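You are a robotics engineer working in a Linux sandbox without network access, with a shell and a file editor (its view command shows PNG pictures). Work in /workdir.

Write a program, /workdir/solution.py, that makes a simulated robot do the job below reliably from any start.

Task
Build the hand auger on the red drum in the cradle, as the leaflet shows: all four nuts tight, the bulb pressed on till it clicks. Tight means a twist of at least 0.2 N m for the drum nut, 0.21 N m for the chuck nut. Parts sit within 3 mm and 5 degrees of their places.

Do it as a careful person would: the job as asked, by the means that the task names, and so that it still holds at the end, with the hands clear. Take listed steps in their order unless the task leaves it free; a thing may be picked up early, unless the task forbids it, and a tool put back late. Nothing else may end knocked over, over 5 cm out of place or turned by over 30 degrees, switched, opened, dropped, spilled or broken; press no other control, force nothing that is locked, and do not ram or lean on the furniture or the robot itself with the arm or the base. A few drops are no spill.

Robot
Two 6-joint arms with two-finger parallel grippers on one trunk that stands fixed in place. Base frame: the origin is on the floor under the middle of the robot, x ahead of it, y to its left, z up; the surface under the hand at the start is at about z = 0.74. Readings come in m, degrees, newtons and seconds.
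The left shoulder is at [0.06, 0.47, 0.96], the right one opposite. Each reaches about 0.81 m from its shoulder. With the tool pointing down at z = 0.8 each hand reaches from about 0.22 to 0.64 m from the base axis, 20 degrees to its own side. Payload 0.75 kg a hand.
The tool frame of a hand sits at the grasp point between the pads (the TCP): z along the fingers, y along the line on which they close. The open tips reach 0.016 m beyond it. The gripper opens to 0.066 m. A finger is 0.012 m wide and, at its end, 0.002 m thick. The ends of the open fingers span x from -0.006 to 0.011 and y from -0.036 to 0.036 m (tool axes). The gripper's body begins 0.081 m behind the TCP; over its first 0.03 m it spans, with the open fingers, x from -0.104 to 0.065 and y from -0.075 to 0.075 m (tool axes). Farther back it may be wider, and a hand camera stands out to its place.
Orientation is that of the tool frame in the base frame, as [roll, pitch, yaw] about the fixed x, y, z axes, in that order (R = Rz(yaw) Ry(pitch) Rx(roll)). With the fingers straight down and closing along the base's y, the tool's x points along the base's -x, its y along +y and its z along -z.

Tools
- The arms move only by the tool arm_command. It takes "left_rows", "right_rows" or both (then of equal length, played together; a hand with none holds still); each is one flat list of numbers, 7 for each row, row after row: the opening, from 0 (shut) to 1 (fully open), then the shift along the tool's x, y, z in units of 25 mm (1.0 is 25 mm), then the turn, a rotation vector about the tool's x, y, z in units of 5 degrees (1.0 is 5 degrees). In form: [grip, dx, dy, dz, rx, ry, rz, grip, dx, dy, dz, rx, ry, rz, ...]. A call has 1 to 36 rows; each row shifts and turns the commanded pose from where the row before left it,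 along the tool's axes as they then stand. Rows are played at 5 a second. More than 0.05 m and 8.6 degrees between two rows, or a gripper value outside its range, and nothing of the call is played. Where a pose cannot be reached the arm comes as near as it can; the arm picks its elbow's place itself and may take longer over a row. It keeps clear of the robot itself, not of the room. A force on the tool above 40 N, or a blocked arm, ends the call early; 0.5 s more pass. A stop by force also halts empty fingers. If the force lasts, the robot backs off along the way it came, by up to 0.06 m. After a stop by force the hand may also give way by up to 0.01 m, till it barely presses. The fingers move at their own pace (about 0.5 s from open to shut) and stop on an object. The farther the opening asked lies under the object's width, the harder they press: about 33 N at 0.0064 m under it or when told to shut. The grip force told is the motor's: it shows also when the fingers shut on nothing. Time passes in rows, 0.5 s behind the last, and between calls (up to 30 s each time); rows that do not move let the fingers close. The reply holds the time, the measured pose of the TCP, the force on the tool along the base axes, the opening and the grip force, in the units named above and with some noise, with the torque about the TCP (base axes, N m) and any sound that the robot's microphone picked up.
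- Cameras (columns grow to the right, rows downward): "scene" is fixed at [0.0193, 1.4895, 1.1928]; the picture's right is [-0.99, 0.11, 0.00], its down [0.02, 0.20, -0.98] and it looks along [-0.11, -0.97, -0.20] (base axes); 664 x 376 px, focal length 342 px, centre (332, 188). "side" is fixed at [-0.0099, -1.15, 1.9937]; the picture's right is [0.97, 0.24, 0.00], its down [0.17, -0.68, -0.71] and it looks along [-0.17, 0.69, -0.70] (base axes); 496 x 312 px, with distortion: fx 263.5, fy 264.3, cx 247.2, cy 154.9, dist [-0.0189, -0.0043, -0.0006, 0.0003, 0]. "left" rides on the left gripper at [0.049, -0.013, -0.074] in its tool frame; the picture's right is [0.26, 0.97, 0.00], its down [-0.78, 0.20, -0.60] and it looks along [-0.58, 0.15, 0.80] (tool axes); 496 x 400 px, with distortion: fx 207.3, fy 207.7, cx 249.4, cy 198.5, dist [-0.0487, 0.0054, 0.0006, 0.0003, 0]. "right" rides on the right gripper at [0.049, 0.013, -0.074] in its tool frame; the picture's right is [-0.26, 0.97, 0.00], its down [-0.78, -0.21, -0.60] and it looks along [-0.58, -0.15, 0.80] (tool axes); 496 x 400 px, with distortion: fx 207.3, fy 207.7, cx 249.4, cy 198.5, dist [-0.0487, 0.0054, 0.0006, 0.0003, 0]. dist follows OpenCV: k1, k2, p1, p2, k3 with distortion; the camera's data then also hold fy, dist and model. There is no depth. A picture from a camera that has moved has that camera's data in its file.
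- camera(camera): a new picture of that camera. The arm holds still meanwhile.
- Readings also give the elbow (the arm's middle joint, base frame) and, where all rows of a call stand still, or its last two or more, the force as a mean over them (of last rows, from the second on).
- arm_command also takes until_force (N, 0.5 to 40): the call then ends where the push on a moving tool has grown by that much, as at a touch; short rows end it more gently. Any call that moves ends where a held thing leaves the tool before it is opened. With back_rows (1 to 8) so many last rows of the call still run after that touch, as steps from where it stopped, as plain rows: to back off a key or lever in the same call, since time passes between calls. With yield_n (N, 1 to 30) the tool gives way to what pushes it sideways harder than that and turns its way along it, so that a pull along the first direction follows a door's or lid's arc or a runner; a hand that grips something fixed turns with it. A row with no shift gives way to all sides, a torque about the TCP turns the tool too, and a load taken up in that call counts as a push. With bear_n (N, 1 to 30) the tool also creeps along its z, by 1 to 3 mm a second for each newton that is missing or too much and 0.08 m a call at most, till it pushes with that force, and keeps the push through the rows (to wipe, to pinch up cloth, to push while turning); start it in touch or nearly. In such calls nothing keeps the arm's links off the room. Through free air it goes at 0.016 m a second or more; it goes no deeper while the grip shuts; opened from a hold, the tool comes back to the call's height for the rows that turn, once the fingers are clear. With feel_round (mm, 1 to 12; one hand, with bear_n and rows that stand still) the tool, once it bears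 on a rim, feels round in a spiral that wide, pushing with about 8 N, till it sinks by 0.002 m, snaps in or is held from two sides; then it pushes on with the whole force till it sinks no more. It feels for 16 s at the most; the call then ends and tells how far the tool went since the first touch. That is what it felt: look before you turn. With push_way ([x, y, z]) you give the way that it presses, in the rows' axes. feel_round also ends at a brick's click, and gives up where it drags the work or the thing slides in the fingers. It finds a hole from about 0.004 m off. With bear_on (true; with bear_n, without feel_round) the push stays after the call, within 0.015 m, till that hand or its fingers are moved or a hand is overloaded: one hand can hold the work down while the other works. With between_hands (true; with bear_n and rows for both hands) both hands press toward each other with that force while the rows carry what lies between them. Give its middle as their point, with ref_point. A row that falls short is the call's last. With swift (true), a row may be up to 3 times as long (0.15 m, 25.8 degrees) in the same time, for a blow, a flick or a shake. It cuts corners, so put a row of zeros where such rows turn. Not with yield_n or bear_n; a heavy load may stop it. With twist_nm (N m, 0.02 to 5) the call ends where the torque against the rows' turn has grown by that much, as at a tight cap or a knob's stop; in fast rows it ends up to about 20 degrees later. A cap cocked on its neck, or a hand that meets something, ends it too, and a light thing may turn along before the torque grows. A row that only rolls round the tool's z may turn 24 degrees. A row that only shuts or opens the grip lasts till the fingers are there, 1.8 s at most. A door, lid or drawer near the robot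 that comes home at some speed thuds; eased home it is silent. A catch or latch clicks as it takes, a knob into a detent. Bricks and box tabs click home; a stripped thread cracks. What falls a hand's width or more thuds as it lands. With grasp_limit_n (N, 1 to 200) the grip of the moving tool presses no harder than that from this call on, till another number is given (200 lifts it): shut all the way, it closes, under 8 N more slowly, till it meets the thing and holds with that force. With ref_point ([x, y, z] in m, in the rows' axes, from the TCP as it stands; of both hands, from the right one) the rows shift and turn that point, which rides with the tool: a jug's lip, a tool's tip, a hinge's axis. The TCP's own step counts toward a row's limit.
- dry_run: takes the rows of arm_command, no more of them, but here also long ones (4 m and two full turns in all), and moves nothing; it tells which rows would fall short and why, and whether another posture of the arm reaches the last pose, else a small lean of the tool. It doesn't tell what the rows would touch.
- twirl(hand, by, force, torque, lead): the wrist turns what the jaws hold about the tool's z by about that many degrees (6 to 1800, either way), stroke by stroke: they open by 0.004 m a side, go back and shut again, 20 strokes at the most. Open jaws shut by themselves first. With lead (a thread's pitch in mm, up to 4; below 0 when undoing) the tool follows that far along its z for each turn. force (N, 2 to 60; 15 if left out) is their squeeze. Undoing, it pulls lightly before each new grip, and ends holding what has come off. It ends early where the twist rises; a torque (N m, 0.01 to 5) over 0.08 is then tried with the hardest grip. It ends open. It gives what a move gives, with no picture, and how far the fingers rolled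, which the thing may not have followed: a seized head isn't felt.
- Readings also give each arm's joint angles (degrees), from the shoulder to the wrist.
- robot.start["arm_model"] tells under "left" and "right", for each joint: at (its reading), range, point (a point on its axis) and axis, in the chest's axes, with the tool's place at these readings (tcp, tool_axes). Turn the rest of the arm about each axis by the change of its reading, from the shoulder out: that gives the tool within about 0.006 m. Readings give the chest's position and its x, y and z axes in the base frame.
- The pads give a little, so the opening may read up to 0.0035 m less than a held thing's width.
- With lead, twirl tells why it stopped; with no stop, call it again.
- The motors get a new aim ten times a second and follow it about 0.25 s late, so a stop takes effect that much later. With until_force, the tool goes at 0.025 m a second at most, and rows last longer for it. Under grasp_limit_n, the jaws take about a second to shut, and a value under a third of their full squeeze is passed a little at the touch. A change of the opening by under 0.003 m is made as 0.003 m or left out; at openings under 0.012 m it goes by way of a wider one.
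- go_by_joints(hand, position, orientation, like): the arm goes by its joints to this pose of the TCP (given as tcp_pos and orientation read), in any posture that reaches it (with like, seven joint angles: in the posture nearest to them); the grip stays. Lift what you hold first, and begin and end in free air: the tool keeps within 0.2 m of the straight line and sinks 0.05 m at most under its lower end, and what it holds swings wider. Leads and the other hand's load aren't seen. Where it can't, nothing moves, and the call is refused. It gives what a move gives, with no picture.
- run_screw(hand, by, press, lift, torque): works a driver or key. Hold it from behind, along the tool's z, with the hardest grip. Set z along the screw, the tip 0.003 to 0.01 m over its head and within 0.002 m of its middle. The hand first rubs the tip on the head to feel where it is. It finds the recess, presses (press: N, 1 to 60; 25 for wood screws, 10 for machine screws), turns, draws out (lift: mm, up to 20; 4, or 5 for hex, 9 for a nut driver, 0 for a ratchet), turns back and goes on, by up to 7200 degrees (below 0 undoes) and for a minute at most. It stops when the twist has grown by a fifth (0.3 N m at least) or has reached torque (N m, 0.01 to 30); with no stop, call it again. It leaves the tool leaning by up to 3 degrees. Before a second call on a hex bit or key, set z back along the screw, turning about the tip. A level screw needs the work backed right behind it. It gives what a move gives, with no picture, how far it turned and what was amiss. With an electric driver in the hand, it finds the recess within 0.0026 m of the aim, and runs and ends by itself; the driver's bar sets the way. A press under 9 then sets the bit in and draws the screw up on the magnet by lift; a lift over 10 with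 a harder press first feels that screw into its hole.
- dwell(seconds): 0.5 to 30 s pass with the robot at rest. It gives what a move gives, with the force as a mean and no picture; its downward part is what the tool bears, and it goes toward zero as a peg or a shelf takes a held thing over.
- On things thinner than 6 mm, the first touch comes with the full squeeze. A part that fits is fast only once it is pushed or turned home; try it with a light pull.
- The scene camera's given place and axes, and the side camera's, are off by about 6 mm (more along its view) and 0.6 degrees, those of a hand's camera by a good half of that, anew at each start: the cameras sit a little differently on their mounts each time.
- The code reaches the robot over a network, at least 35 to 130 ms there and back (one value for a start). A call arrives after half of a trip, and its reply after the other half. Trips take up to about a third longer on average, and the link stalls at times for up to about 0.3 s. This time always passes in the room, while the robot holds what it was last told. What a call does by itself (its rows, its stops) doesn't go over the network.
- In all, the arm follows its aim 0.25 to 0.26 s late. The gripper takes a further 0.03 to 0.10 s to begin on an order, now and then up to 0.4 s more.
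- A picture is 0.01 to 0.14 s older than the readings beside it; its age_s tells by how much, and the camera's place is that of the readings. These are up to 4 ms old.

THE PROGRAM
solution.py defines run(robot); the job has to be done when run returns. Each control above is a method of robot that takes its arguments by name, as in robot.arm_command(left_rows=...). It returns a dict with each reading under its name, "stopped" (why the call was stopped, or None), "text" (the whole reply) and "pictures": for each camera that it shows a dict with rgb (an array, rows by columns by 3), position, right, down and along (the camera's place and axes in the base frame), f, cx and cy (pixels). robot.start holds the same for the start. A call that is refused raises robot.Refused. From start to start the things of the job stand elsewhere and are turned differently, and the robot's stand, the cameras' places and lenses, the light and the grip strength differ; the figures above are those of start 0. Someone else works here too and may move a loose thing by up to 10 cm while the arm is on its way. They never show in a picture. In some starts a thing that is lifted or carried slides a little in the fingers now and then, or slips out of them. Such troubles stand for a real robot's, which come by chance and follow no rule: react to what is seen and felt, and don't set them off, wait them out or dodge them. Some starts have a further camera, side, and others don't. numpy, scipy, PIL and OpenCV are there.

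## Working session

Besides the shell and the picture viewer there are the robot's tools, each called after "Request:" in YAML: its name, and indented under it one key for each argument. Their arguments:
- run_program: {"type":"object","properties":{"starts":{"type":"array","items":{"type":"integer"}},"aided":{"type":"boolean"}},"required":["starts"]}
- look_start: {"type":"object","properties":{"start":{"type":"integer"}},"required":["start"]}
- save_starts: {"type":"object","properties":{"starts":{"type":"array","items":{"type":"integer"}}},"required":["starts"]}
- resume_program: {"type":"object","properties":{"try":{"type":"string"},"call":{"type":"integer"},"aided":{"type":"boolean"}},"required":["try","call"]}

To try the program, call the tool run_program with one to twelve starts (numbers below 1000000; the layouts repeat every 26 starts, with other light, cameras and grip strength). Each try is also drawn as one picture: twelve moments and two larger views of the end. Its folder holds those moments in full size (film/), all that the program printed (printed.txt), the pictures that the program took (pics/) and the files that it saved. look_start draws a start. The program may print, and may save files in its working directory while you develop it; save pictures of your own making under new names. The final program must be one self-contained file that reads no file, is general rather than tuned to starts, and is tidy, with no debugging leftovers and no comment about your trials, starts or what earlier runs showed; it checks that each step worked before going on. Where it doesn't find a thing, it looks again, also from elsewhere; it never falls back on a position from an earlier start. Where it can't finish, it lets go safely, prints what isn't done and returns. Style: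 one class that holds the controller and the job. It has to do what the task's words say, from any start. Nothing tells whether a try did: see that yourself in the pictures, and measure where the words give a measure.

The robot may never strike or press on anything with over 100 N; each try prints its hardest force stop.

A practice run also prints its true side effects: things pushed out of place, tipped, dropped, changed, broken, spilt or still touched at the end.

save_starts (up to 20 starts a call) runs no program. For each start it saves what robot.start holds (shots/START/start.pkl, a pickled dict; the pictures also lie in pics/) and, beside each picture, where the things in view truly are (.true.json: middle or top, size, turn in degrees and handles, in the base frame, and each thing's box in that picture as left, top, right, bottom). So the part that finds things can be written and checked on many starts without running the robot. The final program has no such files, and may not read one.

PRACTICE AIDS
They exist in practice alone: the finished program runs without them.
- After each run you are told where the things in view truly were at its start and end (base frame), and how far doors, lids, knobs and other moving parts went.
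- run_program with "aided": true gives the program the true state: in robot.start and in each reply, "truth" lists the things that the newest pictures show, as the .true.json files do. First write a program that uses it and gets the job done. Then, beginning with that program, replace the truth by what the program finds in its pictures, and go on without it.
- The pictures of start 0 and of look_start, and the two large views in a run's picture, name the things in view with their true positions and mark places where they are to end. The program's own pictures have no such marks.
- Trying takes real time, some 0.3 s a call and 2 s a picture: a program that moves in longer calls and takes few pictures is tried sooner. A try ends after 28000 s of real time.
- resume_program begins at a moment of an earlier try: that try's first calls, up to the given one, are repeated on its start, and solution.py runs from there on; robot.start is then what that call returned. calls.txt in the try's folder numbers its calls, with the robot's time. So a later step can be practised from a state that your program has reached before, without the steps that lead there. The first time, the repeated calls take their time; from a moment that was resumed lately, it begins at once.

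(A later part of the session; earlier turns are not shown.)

```bash
cd /workdir && cat dev/job_0.py
```

```text
# ---------------------------------------------------------------- the job

OFFSET_SPREAD = np.array([1.5, 1.5, 2, 3, 3, 3, 0.006, 0.006, 0.006, 0.25, 0.25, 0.25])


class Trouble(Exception):
    """A step that did not work out."""


class Job:
    """The controller of the two arms and the steps of building the auger."""

    def __init__(self, robot):
        self.robot = robot
        self.arms = [Bag(name=name, side=side, shoulder=np.array([0.06, 0.47 * side, 0.96]), grip=1.0, way=np.zeros(6),
                         offsets=np.zeros(12), held=None, parked=False) for name, side in (('left', 1), ('right', -1))]
        self.things, self.sightings, self.overview, self.drum = [], [], [], None
        self.sense(robot.start)
        for arm in self.arms:
            self.reckon(arm)
            arm.mount = inverse(forward(arm, arm.q)) @ make_view(robot.start['pictures'][arm.name]).pose

    # ------------------------------------------------------------ moving

    def sense(self, reply):
        self.reply = reply
        for arm in self.arms:
            rotation = Rotation.from_euler('xyz', reply[arm.name + '_orientation'], degrees=True).as_matrix()
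            arm.q = backward(arm, pose(reply[arm.name + '_tcp_pos'], rotation))
            arm.opening = reply[arm.name + '_opening']

    @staticmethod
    def tool(arm, q=None, offsets=None):
        """Where the tool truly is at some joint readings, by default the present ones."""
        offsets = arm.offsets if offsets is None else offsets
        return pose(offsets[6:9]) @ forward(arm, (arm.q if q is None else q) + offsets[:6])

    def eye(self, arm, q=None, offsets=None):
        offsets = arm.offsets if offsets is None else offsets
        return self.tool(arm, q, offsets) @ pose(rotation=spin(offsets[9:])) @ arm.mount

    @staticmethod
    def joints(arm, tool):
        """The joint readings that put the tool at a pose, or None if it is out of reach."""
        q = backward(arm, pose(-arm.offsets[6:9]) @ tool)
        if q is not None and (LOWEST < q - arm.offsets[:6]).all() and (q - arm.offsets[:6] < HIGHEST).all():
            return q - arm.offsets[:6]
        return None

    @staticmethod
    def lead(arm, q, way, push=0.0):
        """How far the joints' aims must lie beyond their places, against weight and friction and to push with a force."""
        levers = np.degrees(jacobian(arm, q)[:3])
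        load = levers.T @ (UP * (arm.held.kind.weight if arm.held else 0) + push)
        return levers[2] * SAG + (load + way * np.maximum(FRICTION + 0.2 * load * np.sign(levers[2]), 0)) / STIFFNESS

    def reckon(self, arm):
        """Finds the joints' aims from the motors' torques, after a call that has moved them by itself."""
        force, torque = (np.array(self.reply[arm.name + name]) for name in ('_force', '_ft_torque'))
        slope = jacobian(arm, arm.q, (0, 0, -HAND))
        torques = -np.r_[np.degrees(slope[:3, :3]).T @ force, slope[3:, 3:].T @ torque]
        arm.aim = arm.q + np.degrees(jacobian(arm, arm.q)[2]) * SAG + (torques - IDLE_TORQUE) / STIFFNESS
        arm.way = np.zeros(6)

    def play(self, arm, aims, **options):
        """Sends aims for the joints as rows; tells whether all of them were played."""
        rows, last = [], arm.aim
        for aim in aims:
            distance, angle = apart(forward(arm, last), forward(arm, aim))
            stages = np.linspace(last, aim, int(max(distance / 0.04, angle / 7.5)) + 2)
            for a, b in zip(stages, stages[1:]):
                step = inverse(forward(arm, a)) @ forward(arm, b)
                rows.append([arm.grip, *step[:3, 3] / 0.025, *spin_of(step[:3, :3]) / 5])
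            last = aim
        arm.aim = last
        for first in range(0, len(rows), 36):
            flat = [float(value) for row in rows[first:first + 36] for value in row]
            self.sense(self.robot.arm_command(**{arm.name + '_rows': flat}, **options))
            if self.reply['stopped']:
                self.reckon(arm)
            if arm.held and (arm.opening < 0.5 * arm.held.kind.width or 'left the tool' in (self.reply['stopped'] or '')):
                thing, arm.held = arm.held, None
                thing.place = pose([*(self.tool(arm) @ thing.grasp)[:2, 3], TABLE])
                raise Trouble(f'the {thing.kind.name} slipped out of the fingers')
            if self.reply['stopped']:
                return False
        return True

    def drive(self, arm, steps, rest=0, **options):
        """Plays steps of joint readings and pushes; a row before each turning back takes up the big joints' friction."""
        aims, last = [], arm.q
        for q, push in steps:
            if q is None:
                raise Trouble('a way is out of reach')
            if abs(q - last).max() > 1e-6:
                way = np.tanh((q - last) / ONSET)
                if abs(way - arm.way)[1:3].max() > 0.6:
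                    aims.append(last + self.lead(arm, last, way, push))
                arm.way = way
            aims.append(q + self.lead(arm, q, arm.way, push))
            last = q
        return self.play(arm, aims + aims[-1:] * rest, **options)

    def follow(self, arm, path, pace=0.03, rest=1, gain=0.7):
        """Leads the arm through joint readings, by pace metres a row at the most."""
        stages = [arm.q]
        for q in path:
            distance, angle = apart(forward(arm, stages[-1]), forward(arm, q))
            count = int(max(distance / pace, angle / 6.5, abs(q - stages[-1]).max() / 6.5)) + 1
            stages += list(np.linspace(stages[-1], q, count + 1)[1:])
        done = self.drive(arm, [(q, 0.0) for q in stages[1:]], rest)
        if done:
            self.rebase(arm, stages[-1], gain)
        return done

    @staticmethod
    def rebase(arm, q, gain):
        """Puts part of the joints' distance from q down to their aims not being where they were thought to be."""
        arm.aim = arm.aim + gain * (arm.q - q)

    def straight(self, arm, start, end, step=0.02):
        """Joint readings along a straight line of the tool."""
        distance, angle = apart(start, end)
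        count = int(max(distance / step, angle / 6)) + 1
        path = [self.joints(arm, between(start, end, (k + 1) / count)) for k in range(count)]
        if any(q is None for q in path):
            raise Trouble('a straight way is out of reach')
        return path

    def line(self, arm, tool, pace=0.02):
        return self.follow(arm, self.straight(arm, self.tool(arm), tool, pace), 1.1 * pace)

    def miss(self, arm, tool, point):
        """The shift of a point of the tool, and the turn, that lead to a pose."""
        now = self.tool(arm)
        return np.r_[carry(tool, point) - carry(now, point), spin_of(tool[:3, :3] @ now[:3, :3].T)]

    def trim(self, arm, tool, point, upright=0.3, turning=(0.5, 0.5, 0.5), push=0.0):
        """One fine move toward a pose; the shoulder, whose friction is large, turns back only where it must."""
        weights = np.r_[1 / MM, 1 / MM, upright / MM, turning]
        slope, miss = jacobian(arm, arm.q + arm.offsets[:6], point) * weights[:, None], self.miss(arm, tool, point) * weights
        step, spared = (np.linalg.solve(slope.T @ slope + np.diag(reluctance), slope.T @ miss)
                        for reluctance in ([0.1] * 6, [0.1, 1e6, 0.1, 0.1, 0.1, 0.1]))
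        way = np.tanh(step / ONSET)
        if step[1] * arm.way[1] <= 0 and np.linalg.norm(miss - slope @ spared) < 1:
            step, way = spared, np.tanh(spared / ONSET)
            way[1] = 0.5 * np.sign(arm.way[1])
        q, arm.way = arm.q + step, way
        self.play(arm, [q + self.lead(arm, q, way, push)] * 2)
        return q

    def settle(self, arm, tool, point=PAD, across=0.5 * MM, along=1.5 * MM, tries=5, **options):
        """Corrects the arm in free air till a point of the tool is at its place; tells how far off it is sideways."""
        for attempt in range(tries):
            self.rebase(arm, self.trim(arm, tool, point, 0.7 * across / along, **options), 0.4)
            miss = self.miss(arm, tool, point)
            if np.hypot(*miss[:2]) < across and abs(miss[2]) < along:
                break
        return np.hypot(*miss[:2])

    def set_grip(self, arm, opening, rows=2):
        """Opens or shuts the fingers to a width in metres; with no rows, that happens in the next move."""
        arm.grip = float(np.clip(opening / OPENING, 0, 1))
        self.play(arm, [arm.aim] * rows)

    # ------------------------------------------------------------ keeping clear

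    def posts(self, arm, but=()):
        """The upright cylinders (x, y, radius, foot, top) that hold the known things and the other hand."""
        rows = [posts_of(thing.kind, thing.place) for thing in self.things if not any(thing is other for other in (arm.held, *but))]
        other = self.other(arm)
        if not other.parked:
            middles = carry(self.tool(other), HAND_BALLS[:, :3])
            rows.append(np.c_[middles[:, :2], HAND_BALLS[:, 3], np.zeros(len(middles)), middles[:, 2] + HAND_BALLS[:, 3]])
        return np.vstack(rows + [np.zeros((0, 5))])

    def other(self, arm):
        return self.arms[arm.side > 0]

    def clearance(self, points, posts):
        """How far some points are from the table, the clutter on it, the leaflets, the robot's stand and the posts."""
        x, z = points[:, 0], points[:, 2]
        room = min(z.min() - TABLE, 0.8 * (0.75 + 0.72 * (z - TABLE) - x).min(), np.maximum(x - 0.165, z - 0.9).min())
        return min(room, self.clutter_room(points), room_among(points, posts))

    def room(self, arm, q, body, posts):
        """How clear some points of the tool, and the forearm, are at some joint readings."""
        elbow, wrist, axes, tool = chain(arm, q + arm.offsets[:6])
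        forearm = wrist + FOREARM_POINTS @ [np.cross(axes[4], axes[3]), axes[4], axes[3]]
        return min(self.clearance(carry(tool, body) + arm.offsets[6:9], posts), room_among(forearm + arm.offsets[6:9], posts))

    def body(self, arm):
        """Points on the hand and on what it holds, in the tool's frame."""
        if not arm.held:
            return hand_points(max(arm.opening, arm.grip * OPENING))
        return np.vstack([hand_points(arm.opening), carry(arm.held.grasp, post_points(arm.held.kind.posts))])

    def raised(self, arm, tool, height):
        """The joint readings with the tool lifted to a height, and drawn in as far as reach demands."""
        inward = unit((arm.shoulder - tool[:3, 3]) * [1, 1, 0])
        for back in np.arange(0, 0.2, 0.01):
            q = self.joints(arm, pose(UP * max(height - tool[2, 3], 0) + back * inward) @ tool)
            if q is not None:
                return q
        return self.joints(arm, tool)

    def route(self, arm, goal):
        """Joint readings at the corners of the lowest clear way to a pose, or of the least tight one."""
        here, body, posts, last = self.tool(arm), self.body(arm), self.posts(arm), self.joints(arm, goal)
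        ends = [(here, self.room(arm, arm.q, body, posts)), (goal, self.room(arm, last, body, posts))]

        def shortfall(q):
            tool = self.tool(arm, q)
            need = min(0.025, *(room - MM + 0.2 * apart(tool, end)[0] for end, room in ends))
            floor = min(0.83, TABLE - 0.02 + 1.5 * min(np.linalg.norm((tool - end)[:2, 3]) for end, _ in ends))
            return max(need - self.room(arm, q, body, posts), floor - (body @ tool[2, :3]).min() - tool[2, 3])

        best = np.inf, None
        for height in np.r_[0, np.arange(min(here[2, 3], goal[2, 3]) + 0.03, 1.25, 0.03)]:
            corners = [self.raised(arm, tool, height) for tool in (here, goal) if tool[2, 3] < height]
            corners = [arm.q] + [q for q in corners if q is not None] + [last]
            short = 0.0
            for a, b in zip(corners, corners[1:]):
                for q in np.linspace(a, b, 2 + int((abs(b - a) / [2, 2, 2, 4, 4, 6]).max()))[1:]:
                    short = short if short >= best[0] else max(short, shortfall(q))
            if short < best[0]:
                best = short, corners[1:]
            if short <= 0:
                break
        return best[1]

    def travel(self, arm, goal, pace=0.035, alone=True):
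        """Takes the tool to a pose; unless it is to stay, the other arm first gets out of the way."""
        if self.joints(arm, goal) is None:
            raise Trouble('a place is out of reach')
        if alone:
            self.park(self.other(arm))
        arm.parked = False
        for _ in range(3):
            if self.follow(arm, self.route(arm, goal), pace) and apart(self.tool(arm), goal)[0] < 0.02:
                return
        raise Trouble('the arm does not get where it should')

    def park(self, arm):
        if not arm.parked:
            self.travel(arm, pose([0.3, 0.47 * arm.side, 1.05], attitude(0, 0)), alone=False)
            arm.parked = True

    # ------------------------------------------------------------ looking

    def look(self, arm):
        view = make_view(self.robot.camera(camera=arm.name)['pictures'][arm.name])
        view.arm, view.q, view.opening, view.pose = arm, arm.q, arm.opening, self.eye(arm)
        view.mount = inverse(self.tool(arm)) @ view.pose
        view.screens = list(zip(FINGERS, finger_places(arm.mount, arm.opening)))
        return view

    def gauge_camera(self, arm):
        """Finds how the camera sits on the hand, from the fingers seen against the wall."""
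        best = 0.0, arm.mount
        for azimuth, tilt in ((0, 70), (-25, 60), (15, 45)):
            self.travel(arm, pose([0.45, 0.3 * arm.side, 1.1], attitude(azimuth * arm.side, tilt)))
            views = []
            for opening in (OPENING, 0.033, 0.016):
                self.set_grip(arm, opening)
                views.append(self.look(arm))
            self.set_grip(arm, OPENING)
            mount, score = fit_mount(views, arm.mount)
            best = max(best, (score, mount), key=lambda pair: pair[0])
            if score > 0.85:
                break
        arm.mount = best[1]

    def vantage(self, arm, target, swing, tilt, roll, spot):
        """A clear tool pose that has a target at a spot of the tool's frame, or farther along the camera's ray through it."""
        radial = heading(target - arm.shoulder)
        body, posts = self.body(arm), self.posts(arm)
        for farther in np.arange(1, 2.5, 0.1):
            rotation = attitude(radial + swing, tilt, roll)
            tool = pose(target - rotation @ (arm.mount[:3, 3] + farther * (spot - arm.mount[:3, 3])), rotation)
            q = self.joints(arm, tool)
            if q is not None and q[2] > 28 and self.room(arm, q, body, posts) > 0.02:
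                return tool
        return None

    def sight_drum(self, view, reach, yaws=(0,)):
        found = sight(view, DRUM.shape, inverse(view.pose) @ self.drum.place, reach, yaws)
        if found and found.score > 0.55:
            noise = 4 * found.covariance + np.diag(np.array([0.3 * MM] * 3 + [0.1] * 3) ** 2)
            self.sightings.append(Bag(arm=view.arm, q=view.q, place=found.place, weight=np.linalg.inv(np.linalg.cholesky(noise))))
            self.reconcile()
        return found

    def reconcile(self):
        """Finds the joints' offsets and the drum's place that best explain all sightings of the drum."""
        def misfit(x):
            drum = pose(x[24:27], turn('z', x[27]))
            rows = [x[:24] / np.tile(OFFSET_SPREAD, 2), [(x[26] - RIM) / 0.002]]
            for seen in self.sightings:
                place = inverse(self.eye(seen.arm, seen.q, x[:12] if seen.arm.side > 0 else x[12:24])) @ drum
                change = cv2.Rodrigues(place[:3, :3] @ seen.place[:3, :3].T)[0].ravel()
                rows.append(seen.weight @ np.r_[(place - seen.place)[:3, 3], np.degrees(change)])
            return np.concatenate(rows)

        start = np.r_[self.arms[0].offsets, self.arms[1].offsets, self.drum.place[:3, 3], heading(self.drum.place[:3, 0])]
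        scale = np.r_[OFFSET_SPREAD, OFFSET_SPREAD, 0.006, 0.006, 0.006, 2]
        self.fitted = least_squares(misfit, start, x_scale=scale, loss='soft_l1', f_scale=2, max_nfev=8)
        x = self.fitted.x
        self.arms[0].offsets, self.arms[1].offsets, self.drum.place = x[:12], x[12:24], pose(x[24:27], turn('z', x[27]))

    def gauge_arm(self, arm):
        """Looks at the drum from many sides, to learn how the arm's readings are off."""
        count = 0
        for swing, tilt, roll in ((0, 25, 0), (0, 10, 40), (35, 35, 0), (45, 55, 15), (0, 55, 0), (-45, 55, -15),
                                  (-35, 35, 0), (0, 15, -45), (0, 40, 0)):
            tool = self.vantage(arm, self.drum.place[:3, 3], swing, tilt, roll, np.array([0.005, 0, 0.14]))
            if tool is not None:
                self.travel(arm, tool)
                found = self.sight_drum(self.look(arm), 40 if count < 2 else 15, np.arange(-12, 13, 4) if count < 2 else (-4, 0, 4))
                count += bool(found and found.score > 0.55)
        if count < 3:
            raise Trouble('the drum is not seen well enough')
```

```bash
cd /workdir && cat dev/job_1.py dev/job_2.py
```

```text
    # ------------------------------------------------------------ choosing grasps

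    def stance(self, arm, tools, opening, posts, tips=0.5 * MM):
        """The cost of having the tool at all of some poses, the lowest first; it is endless where that cannot be done."""
        joints = [self.joints(arm, tool) for tool in tools]
        cost = max(map(strain, joints))
        if cost == np.inf:
            return cost
        points = hand_points(opening)
        room = self.room(arm, joints[0], points[points[:, 2] < -0.005], posts)
        if room < 2.5 * MM:
            return np.inf
        tip_room = self.clearance(carry(tools[0], points[points[:, 2] >= -0.005]), posts)
        return np.inf if tip_room < tips else cost + max(0, 0.014 - room) * 130 + max(0, 0.004 - tip_room) * 100

    def holds(self, arm, thing, places, tilts, margin):
        """The cost of each grasp, by tilt and azimuth in the part's frame, for holding a part at all of some places."""
        kind, posts = thing.kind, self.posts(arm, [thing])
        rotations = places[0][:3, :3] @ ATTITUDES
        wrists = carry(places[0], UP * kind.hold) - rotations @ (kind.pad + HAND * UP)
        likely = (np.linalg.norm(wrists - arm.shoulder, axis=2) < 0.61) & (abs(rotations[..., 2, 1]) < 0.2) & tilts[:, None]
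        likely &= (rotations[..., 2, :] @ BODY_POINTS[::7].T).min(2) + carry(places[0], UP * kind.hold)[2] > TABLE
        costs = np.full(likely.shape, np.inf)
        for i, k in zip(*np.nonzero(likely)):
            grasp = hand_at(UP * kind.hold, kind.pad, AZIMUTHS[k], TILTS[i])
            costs[i, k] = self.stance(arm, [place @ grasp for place in places], kind.width + margin, posts)
            if costs[i, k] < np.inf and room_among(carry(grasp, hand_points(kind.width + margin)), kind.posts) < margin / 3 - MM:
                costs[i, k] = np.inf
        return costs

    def best_grasp(self, thing, starts, ends, spin_cost):
        """The cheapest (cost, arm, tilt, azimuth) for taking a part from one place to another, given the arms' holds there."""
        best = np.inf, None, 0, 0
        for arm, start, end in zip(self.arms, starts, ends):
            later = (end[:, None, :] + spin_cost(AZIMUTHS[None, :] - AZIMUTHS[:, None])).min(2)
            costs = start + later + abs(TILTS - thing.kind.tilt)[:, None] / 30
            i, k = np.unravel_index(costs.argmin(), costs.shape)
            if costs[i, k] < best[0]:
                best = costs[i, k], arm, TILTS[i], AZIMUTHS[k]
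        return best

    def table_holds(self, thing, place, tilts):
        return [self.holds(arm, thing, [place, pose(UP * HOVER) @ place], tilts, 0.012) for arm in self.arms]

    def plan(self, thing, goal):
        """How to take a part to a goal: (arm, tilt, azimuth, where to), which may be a place on the table on the way."""
        tilts = (TILTS >= 10) & (TILTS <= 55) if upright(thing.place) else np.full(len(TILTS), True)
        starts = self.table_holds(thing, thing.place, tilts)
        ends = [self.holds(arm, thing, goal.places, tilts, 0.004) for arm in self.arms]
        cost, *best = *self.best_grasp(thing, starts, ends, goal.spin_cost), goal
        for place in self.resting_places(thing) if cost > 4.5 else ():
            rest = self.goal(thing, place, 0.0, HOVER)
            holds = self.table_holds(thing, place, tilts)
            first, *way = self.best_grasp(thing, starts, holds, rest.spin_cost)
            total = first + min(self.best_grasp(thing, holds, ends, goal.spin_cost)[0], 30) + 2
            if total < cost:
                cost, best = total, [*way, rest]
            if cost < 6.5:
                break
        if cost == np.inf:
            raise Trouble(f'there is no way to grip the {thing.kind.name}')
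        return best

    @staticmethod
    def goal(thing, place, low, high, free=False):
        """A place for a part, reached from between two heights above it; a free part may be turned there afterwards."""
        period = thing.kind.period if upright(place) else 360

        def spin_cost(turned):
            off = abs(wrap(turned, period or 5))
            return np.where(off < 2.5, 0.0, 0.5 + off / 120 if free else np.inf)

        return Bag(place=place, places=[pose(UP * low) @ place, pose(UP * high) @ place], spin_cost=spin_cost)

    def resting_places(self, thing):
        """Clear places on the table where both hands get at a part, the best first."""
        posts, radius = self.posts(self.arms[0], [thing]), thing.kind.posts[0, 2]
        spots = []
        for spot in [np.array([x, y, TABLE]) for x in np.arange(0.24, 0.5, 0.02) for y in np.arange(-0.3, 0.3, 0.02)]:
            room = self.free_room(spot, posts) - radius
            if room > 0.025:
                far = max(np.linalg.norm((spot - arm.shoulder)[:2]) for arm in self.arms)
                spots.append((10 * max(far, 0.52) - 25 * min(room, 0.07), spot))
        chosen = []
        for _, spot in sorted(spots, key=lambda pair: pair[0]):
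            if len(chosen) < 4 and all(np.linalg.norm(spot - other) > 0.05 for other in chosen):
                chosen.append(spot)
        yaws = (-60, 120, -30, 150, 60, -120, 0, 180, 90, -90) if thing.kind.period == 360 else (0,)
        places = [pose(spot, turn('z', yaw)) for spot in chosen for yaw in yaws]
        if not upright(thing.place):
            places += [pose(spot + UP * radius, turn('z', yaw) @ turn('y', 90)) for spot in chosen[:2] for yaw in (140, -40, -140)]
        return [place for place in places if self.clearance(
            carry(place, post_points(thing.kind.posts)) * [1, 1, 0] + UP * (TABLE + 0.012), posts) > 0.011]

    # ------------------------------------------------------------ handling parts

    def refine(self, thing, views, spread=(4 * MM, 4 * MM, 3 * MM), reach=12):
        """Fits a resting thing's place to some views; tells how well its edges were met."""
        shape, place = thing.kind.shape, thing.place
        anchor = UP * thing.kind.posts[0, 4] / 2
        normal, offset = np.diag(1 / np.array(spread) ** 2), np.zeros(3)
        for view in views:
            seen = inverse(view.pose) @ place
            edges = contour(view, shape, seen, view.screens)
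            if len(edges.local) > 10:
                middle = carry(seen, anchor)
                ray = view.pose[:3, :3] @ rays_of(view, project(view, middle) + best_shift(view, edges, reach)[0])
                across = (np.eye(3) - np.outer(ray, ray)) * (view.focal[0] / np.linalg.norm(middle)) ** 2
                normal += across
                offset += across @ (view.pose[:3, 3] - carry(place, anchor))

        def moved(x):
            return pose(x[:3]) @ place @ pose(rotation=spin(x[3:]))

        lean = 0.3 if place[2, 2] > 0.999 else 4
        found = fit(lambda x: [(view, shape, inverse(view.pose) @ moved(x), view.screens) for view in views],
                    [*spread, lean, lean, 3 if thing.kind.period else 0.001], (4, 3, 2, 1.5, 1.5),
                    np.r_[np.linalg.solve(normal, offset), 0, 0, 0])
        if found.score > 0.45:
            thing.place = moved(found.x)
        return found

    @staticmethod
    def regrasped(thing, change):
        """A held part's pose in the tool after it has shifted and turned between the pads."""
        pivot = pose(thing.kind.pad)
        return nudged(pivot, change) @ inverse(pivot) @ thing.grasp

    def gauge_grasp(self, arm):
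        """Fits how the held part sits in the fingers, also where it has slid in them."""
        view, thing = self.look(arm), arm.held

        def layout(x):
            return [(view, thing.kind.shape, inverse(view.mount) @ self.regrasped(thing, x), view.screens)]

        found = fit(layout, [1.5 * MM, 0.5 * MM, 1.5 * MM, 0.7, 1.5, 0.7], (5, 4, 3, 2, 1.5, 1.5))
        if found.score < 0.6:
            slid = [fit(layout, [4 * MM, 0.5 * MM, 4 * MM, 1.5, 6, 1.5], (8, 6, 4, 3, 2, 1.5, 1.5), [x, 0, z, 0, pitch, 0])
                    for x, z, pitch in ((0, 0, 0), (0.003, 0.003, 0), (-0.003, 0.003, 0), (0, 0, 7), (0, 0, -7))]
            found = max([found] + slid, key=lambda result: result.score - 0.05 * (result is not found))
        thing.grasp = self.regrasped(thing, found.x)
        return found

    def pick(self, arm, thing, tilt, azimuth):
        """Grips a part and lifts it; tells whether it was still where it had been seen."""
        kind = thing.kind
        grasp = hand_at(UP * kind.hold, kind.pad, azimuth, tilt)
        self.set_grip(arm, kind.width + 0.012, 0)
        self.travel(arm, pose(UP * HOVER) @ thing.place @ grasp)
        views = [self.look(arm)]
        if self.refine(thing, views).score < 0.45:
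            return False
        self.line(arm, pose(UP * 0.004) @ thing.place @ grasp, 0.01)
        views.append(self.look(arm))
        if self.refine(thing, views, reach=6).score < 0.45:
            self.line(arm, pose(UP * HOVER) @ self.tool(arm), 0.01)
            return False
        self.settle(arm, thing.place @ grasp, kind.pad, MM, MM, 4)
        thing.grasp = inverse(self.tool(arm)) @ thing.place
        thing.grasp[1, 3] -= carry(thing.grasp, UP * kind.hold)[1]
        self.set_grip(arm, 0, 4)
        if abs(arm.opening - kind.width + MM) < 0.004:
            arm.held = thing
        else:
            self.set_grip(arm, kind.width + 0.012)
        self.line(arm, pose(UP * 0.03) @ self.tool(arm), 0.008)
        if arm.held:
            self.gauge_grasp(arm)
        return bool(arm.held)

    def bring(self, arm, goal):
        """Carries the held part to above a goal, turned as suits the arm; tells by how much it is turned."""
        thing = arm.held
        posts, costs = self.posts(arm), goal.spin_cost(AZIMUTHS)
        for k in np.flatnonzero(costs < np.inf):
            tools = [place @ pose(rotation=turn('z', AZIMUTHS[k])) @ inverse(thing.grasp) for place in goal.places]
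            costs[k] += self.stance(arm, tools, thing.kind.width + 0.004, posts, -2 * MM)
        if costs.min() == np.inf:
            raise Trouble(f'the {thing.kind.name} sits badly in the fingers')
        turned = pose(rotation=turn('z', AZIMUTHS[costs.argmin()]))
        self.travel(arm, goal.places[1] @ turned @ inverse(thing.grasp), 0.028)
        self.gauge_grasp(arm)
        return turned

    def lower(self, arm, goal, point, stage=0.015):
        """Lowers the tool upright onto a pose in stages; tells how far above it something stopped it."""
        above = -self.miss(arm, goal, point)[2]
        while above > MM:
            aim = above - stage if above > 1.3 * stage else 0
            path = self.straight(arm, pose(UP * above) @ goal, pose(UP * aim) @ goal, stage / 3)
            self.follow(arm, path, gain=0)
            start, above = above, -self.miss(arm, goal, point)[2]
            if aim == 0 or above - aim > max(4 * MM, 0.4 * (start - aim)):
                break
            self.rebase(arm, path[-1], 0.5)
        return above

    def release(self, arm, place, margin=0.008):
        """Lets go of the held part, which is now at a place, and lifts the hand off it."""
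        thing, arm.held = arm.held, None
        thing.place = place
        self.drive(arm, [(arm.q, 0.0)])
        self.set_grip(arm, thing.kind.width + margin)
        self.follow(arm, [self.raised(arm, self.tool(arm), self.tool(arm)[2, 3] + rise) for rise in (0.01, 0.02, 0.035)], 0.012)

    def set_down(self, arm, goal):
        """Stands the held part on the table."""
        place = goal.place @ self.bring(arm, goal)
        self.lower(arm, pose(-UP * 0.007) @ place @ inverse(arm.held.grasp), arm.held.kind.pad, 0.012)
        self.release(arm, place)

    def fetch(self, thing, goal):
        """Gets a part into the fingers of an arm that can take it to a goal, by way of the table where it must."""
        for _ in range(7):
            self.find(thing)
            arm, tilt, azimuth, target = self.plan(thing, goal)
            if self.pick(arm, thing, tilt, azimuth):
                if target is goal:
                    return arm
                self.set_down(arm, target)
        raise Trouble(f'the {thing.kind.name} could not be picked up')

    # ------------------------------------------------------------ putting parts on the drum

    def add(self, thing, seat):
        """Counts a part as built in, at a place in the drum's frame."""
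        thing.seat, thing.place = seat, self.drum.place @ seat

    def built(self, but):
        """The shape of what has been built, without the coil."""
        return [solid for thing in self.things if thing.seat is not None and thing.kind is not COIL and thing is not but
                for solid in placed(thing.kind.shape, thing.seat)]

    def post_witness(self, arm, target):
        """Brings the other hand's camera to where it sees a point from the side; tells that arm, or None."""
        other = self.other(arm)
        self.set_grip(other, OPENING, 0)
        ahead = heading(self.tool(arm)[:3, 1]) - 90
        for swing in sorted((-30, -15, 0, 15, 30), key=lambda s: abs(wrap(heading(target - other.shoulder) + s - ahead - 90, 180))):
            tool = self.vantage(other, target, swing, 42, 0, np.array([-0.02, 0, 0.085]))
            if tool is not None and np.linalg.norm(tool[:3, 3] - target) < 0.2:
                self.travel(other, tool, alone=False)
                return other
        return None

    def inspect(self, arm, witness=None, part=None):
        """Fits the drum's place as an arm reckons it and the cable's place in the drum.

        With them goes the held part's place in the fingers, or else the seat of a part that has been put on.
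        """
        views = [self.look(looker) for looker in (arm, witness) if looker]
        tool, shape, thing, middle = self.tool(arm), self.built(part), arm.held, pose(self.drum.place[:3, 3] + UP * 0.1)
        coil = next((other for other in self.things if other.kind is COIL and other.seat is not None), None)
        fingers = [(FINGERS[k], tool @ pose([0, side * arm.opening / 2, 0])) for k, side in enumerate((1, -1))]

        def layout(x):
            drum, items = nudged(self.drum.place, x), []
            bodies = [(shape, drum)] + ([(CABLE, drum @ pose([*x[6:8], 0]) @ coil.seat)] if coil else [])
            bodies += [(thing.kind.shape, tool @ self.regrasped(thing, x[8:14]))] if thing else []
            bodies += [(part.kind.shape, drum @ nudged(part.seat, x[8:14]))] if part else []
            for view in views:
                eye = inverse(view.pose if view.arm is arm else nudged(middle, x[14:]) @ inverse(middle) @ view.pose)
                seen = [(solids, eye @ place) for solids, place in bodies]
                screens = view.screens + [(solids, eye @ place) for solids, place in fingers if view.arm is not arm]
                items += [(view, *body, screens + [other for other in seen if other is not body]) for body in seen]
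            return items

        loose = [0.3 * MM, 0.3 * MM, 3 * MM, 0.3, 0.3, 3] if part else [MM, 0.4 * MM, MM, 0.5, 1, 0.5]
        spread = [2 * MM] * 3 + [0.4, 0.4, 2] + [MM] * 2 + loose + [3 * MM] * 3 + [0.5] * 3
        start, found = np.zeros(20), None
        if witness:
            view, solids, place, screens = next(item for item in layout(start) if item[0].arm is witness)
            shift = best_shift(view, contour(view, solids, place, screens, 4), 14)[0]
            start[14:17] = -view.pose[:3, :2] @ shift * place[2, 3] / view.focal[0]
        for yaw in (0, -2.5, 2.5):
            start[5] = yaw
            result = fit(layout, spread, (7, 5, 3, 2, 1.5, 1.5), start)
            found = result if found is None or result.scores[0] > found.scores[0] else found
            if found.scores[0] > 0.6:
                break
        if thing:
            thing.grasp = self.regrasped(thing, found.x[8:14])
        if part:
            self.add(part, nudged(part.seat, found.x[8:14] * [0, 0, 1, 0, 0, 1]))
        if coil:
            self.add(coil, pose([*found.x[6:8], 0]) @ coil.seat)
        found.site = nudged(self.drum.place, found.x)
        return found

    def on_cable(self, seat):
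        """A seat moved sideways onto the cable."""
        coil = next(thing for thing in self.things if thing.kind is COIL)
        return pose([*coil.seat[:2, 3], seat[2, 3]], seat[:3, :3])

    def dock(self, arm, witness, seat, level, depth, cable=False, mouth=0.0, turning=(0.5, 0.5, 0.5)):
        """Lines the held part up above a level where it meets something, and lowers it past that by some depth.

        The seat is its place in the drum's frame, the level a height above that, and the mouth the height on the part that
        meets the other thing. It tells the tool's pose for the part on its seat.
        """
        thing, site = arm.held, self.drum.place
        for attempt in range(8):
            if attempt or -self.miss(arm, site @ seat @ inverse(thing.grasp), PAD)[2] > level + 0.012:
                self.line(arm, pose(UP * (level + 0.006)) @ site @ seat @ inverse(thing.grasp), 0.012)
            site = self.inspect(arm, witness).site
            seat = self.on_cable(seat) if cable else seat
            goal, point = site @ seat @ inverse(thing.grasp), carry(thing.grasp, UP * mouth)
            goal = pose(polar(0.3 * MM * max(attempt - 1, 0), heading(goal[:3, 1]) + 90 + 160 * attempt)) @ goal
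            self.settle(arm, pose(UP * (level + 0.003)) @ goal, point, 0.4 * MM, turning=turning)
            left = self.lower(arm, pose(UP * (level - depth)) @ goal, point, 0.005)
            if left < depth - 0.004:
                return goal
        raise Trouble(f'the {thing.kind.name} does not go on')

    def seat_coil(self, thing):
        seat = pose(-UP * 0.019)
        goal = self.goal(thing, self.drum.place @ seat, 0.0, 0.055)
        arm = self.fetch(thing, goal)
        seat = seat @ self.bring(arm, goal)
        tool, foot = self.drum.place @ seat @ inverse(thing.grasp), thing.grasp[:3, 3]
        for attempt in range(5):
            self.line(arm, pose(UP * 0.026) @ tool, 0.008)
            self.gauge_grasp(arm)
            tool = pose(polar(1.5 * MM * (attempt > 1), 120 * attempt)) @ self.drum.place @ seat @ inverse(thing.grasp)
            self.settle(arm, pose(UP * 0.026) @ tool, foot, 0.7 * MM, 2 * MM)
            if self.lower(arm, pose(-UP * 0.005) @ tool, foot) < 0.011:
                self.release(arm, self.drum.place @ seat, 0.025)
                return self.add(thing, seat)
        raise Trouble('the coil does not go into the drum')

    def seat_cover(self, thing):
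        goal = self.goal(thing, self.drum.place, 0.0, 0.195)
        arm = self.fetch(thing, goal)
        seat = self.bring(arm, goal)
        witness = self.post_witness(arm, self.drum.place[:3, 3] + UP * 0.07)
        tool = self.dock(arm, witness, seat, 0.13, 0.055, True, 0.06)
        self.lower(arm, pose(UP * 0.03) @ tool, thing.grasp[:3, 3])
        tool = self.dock(arm, witness, seat, 0.0205, 0.01, turning=(0.5, 0.5, 1.5))
        if self.lower(arm, pose(-UP * 0.004) @ tool, thing.grasp[:3, 3], 0.008) > 0.007:
            raise Trouble('the cover does not sit on the drum')
        self.release(arm, self.drum.place, 0.012)
        self.add(thing, np.eye(4))

    def slide_on(self, thing, height, level, drop=0.0, cable=False, yaw=0.0):
        """Puts a part over the cable and slides it down to a height above the drum's rim; it tightly fits from a level on."""
        seat = pose(UP * height, turn('z', yaw))
        goal = self.goal(thing, self.drum.place @ seat, drop, CABLE_TOP + 0.015 - height, True)
        arm = self.fetch(thing, goal)
        seat = seat @ self.bring(arm, goal)
        witness = self.post_witness(arm, self.drum.place[:3, 3] + UP * (level - 0.015))
        tool = self.dock(arm, witness, seat, level - height, 0.009, cable)
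        body, posts = hand_points(thing.kind.width + 0.008), self.posts(arm)
        low = next((z for z in np.arange(0, drop, 0.002) if self.clearance(carry(pose(UP * z) @ tool, body), posts) > 2 * MM), drop)
        self.lower(arm, pose(UP * (low or -0.004)) @ tool, thing.grasp[:3, 3], 0.012)
        self.release(arm, self.drum.place @ seat)
        self.add(thing, self.on_cable(seat) if cable else seat)
        return arm
```

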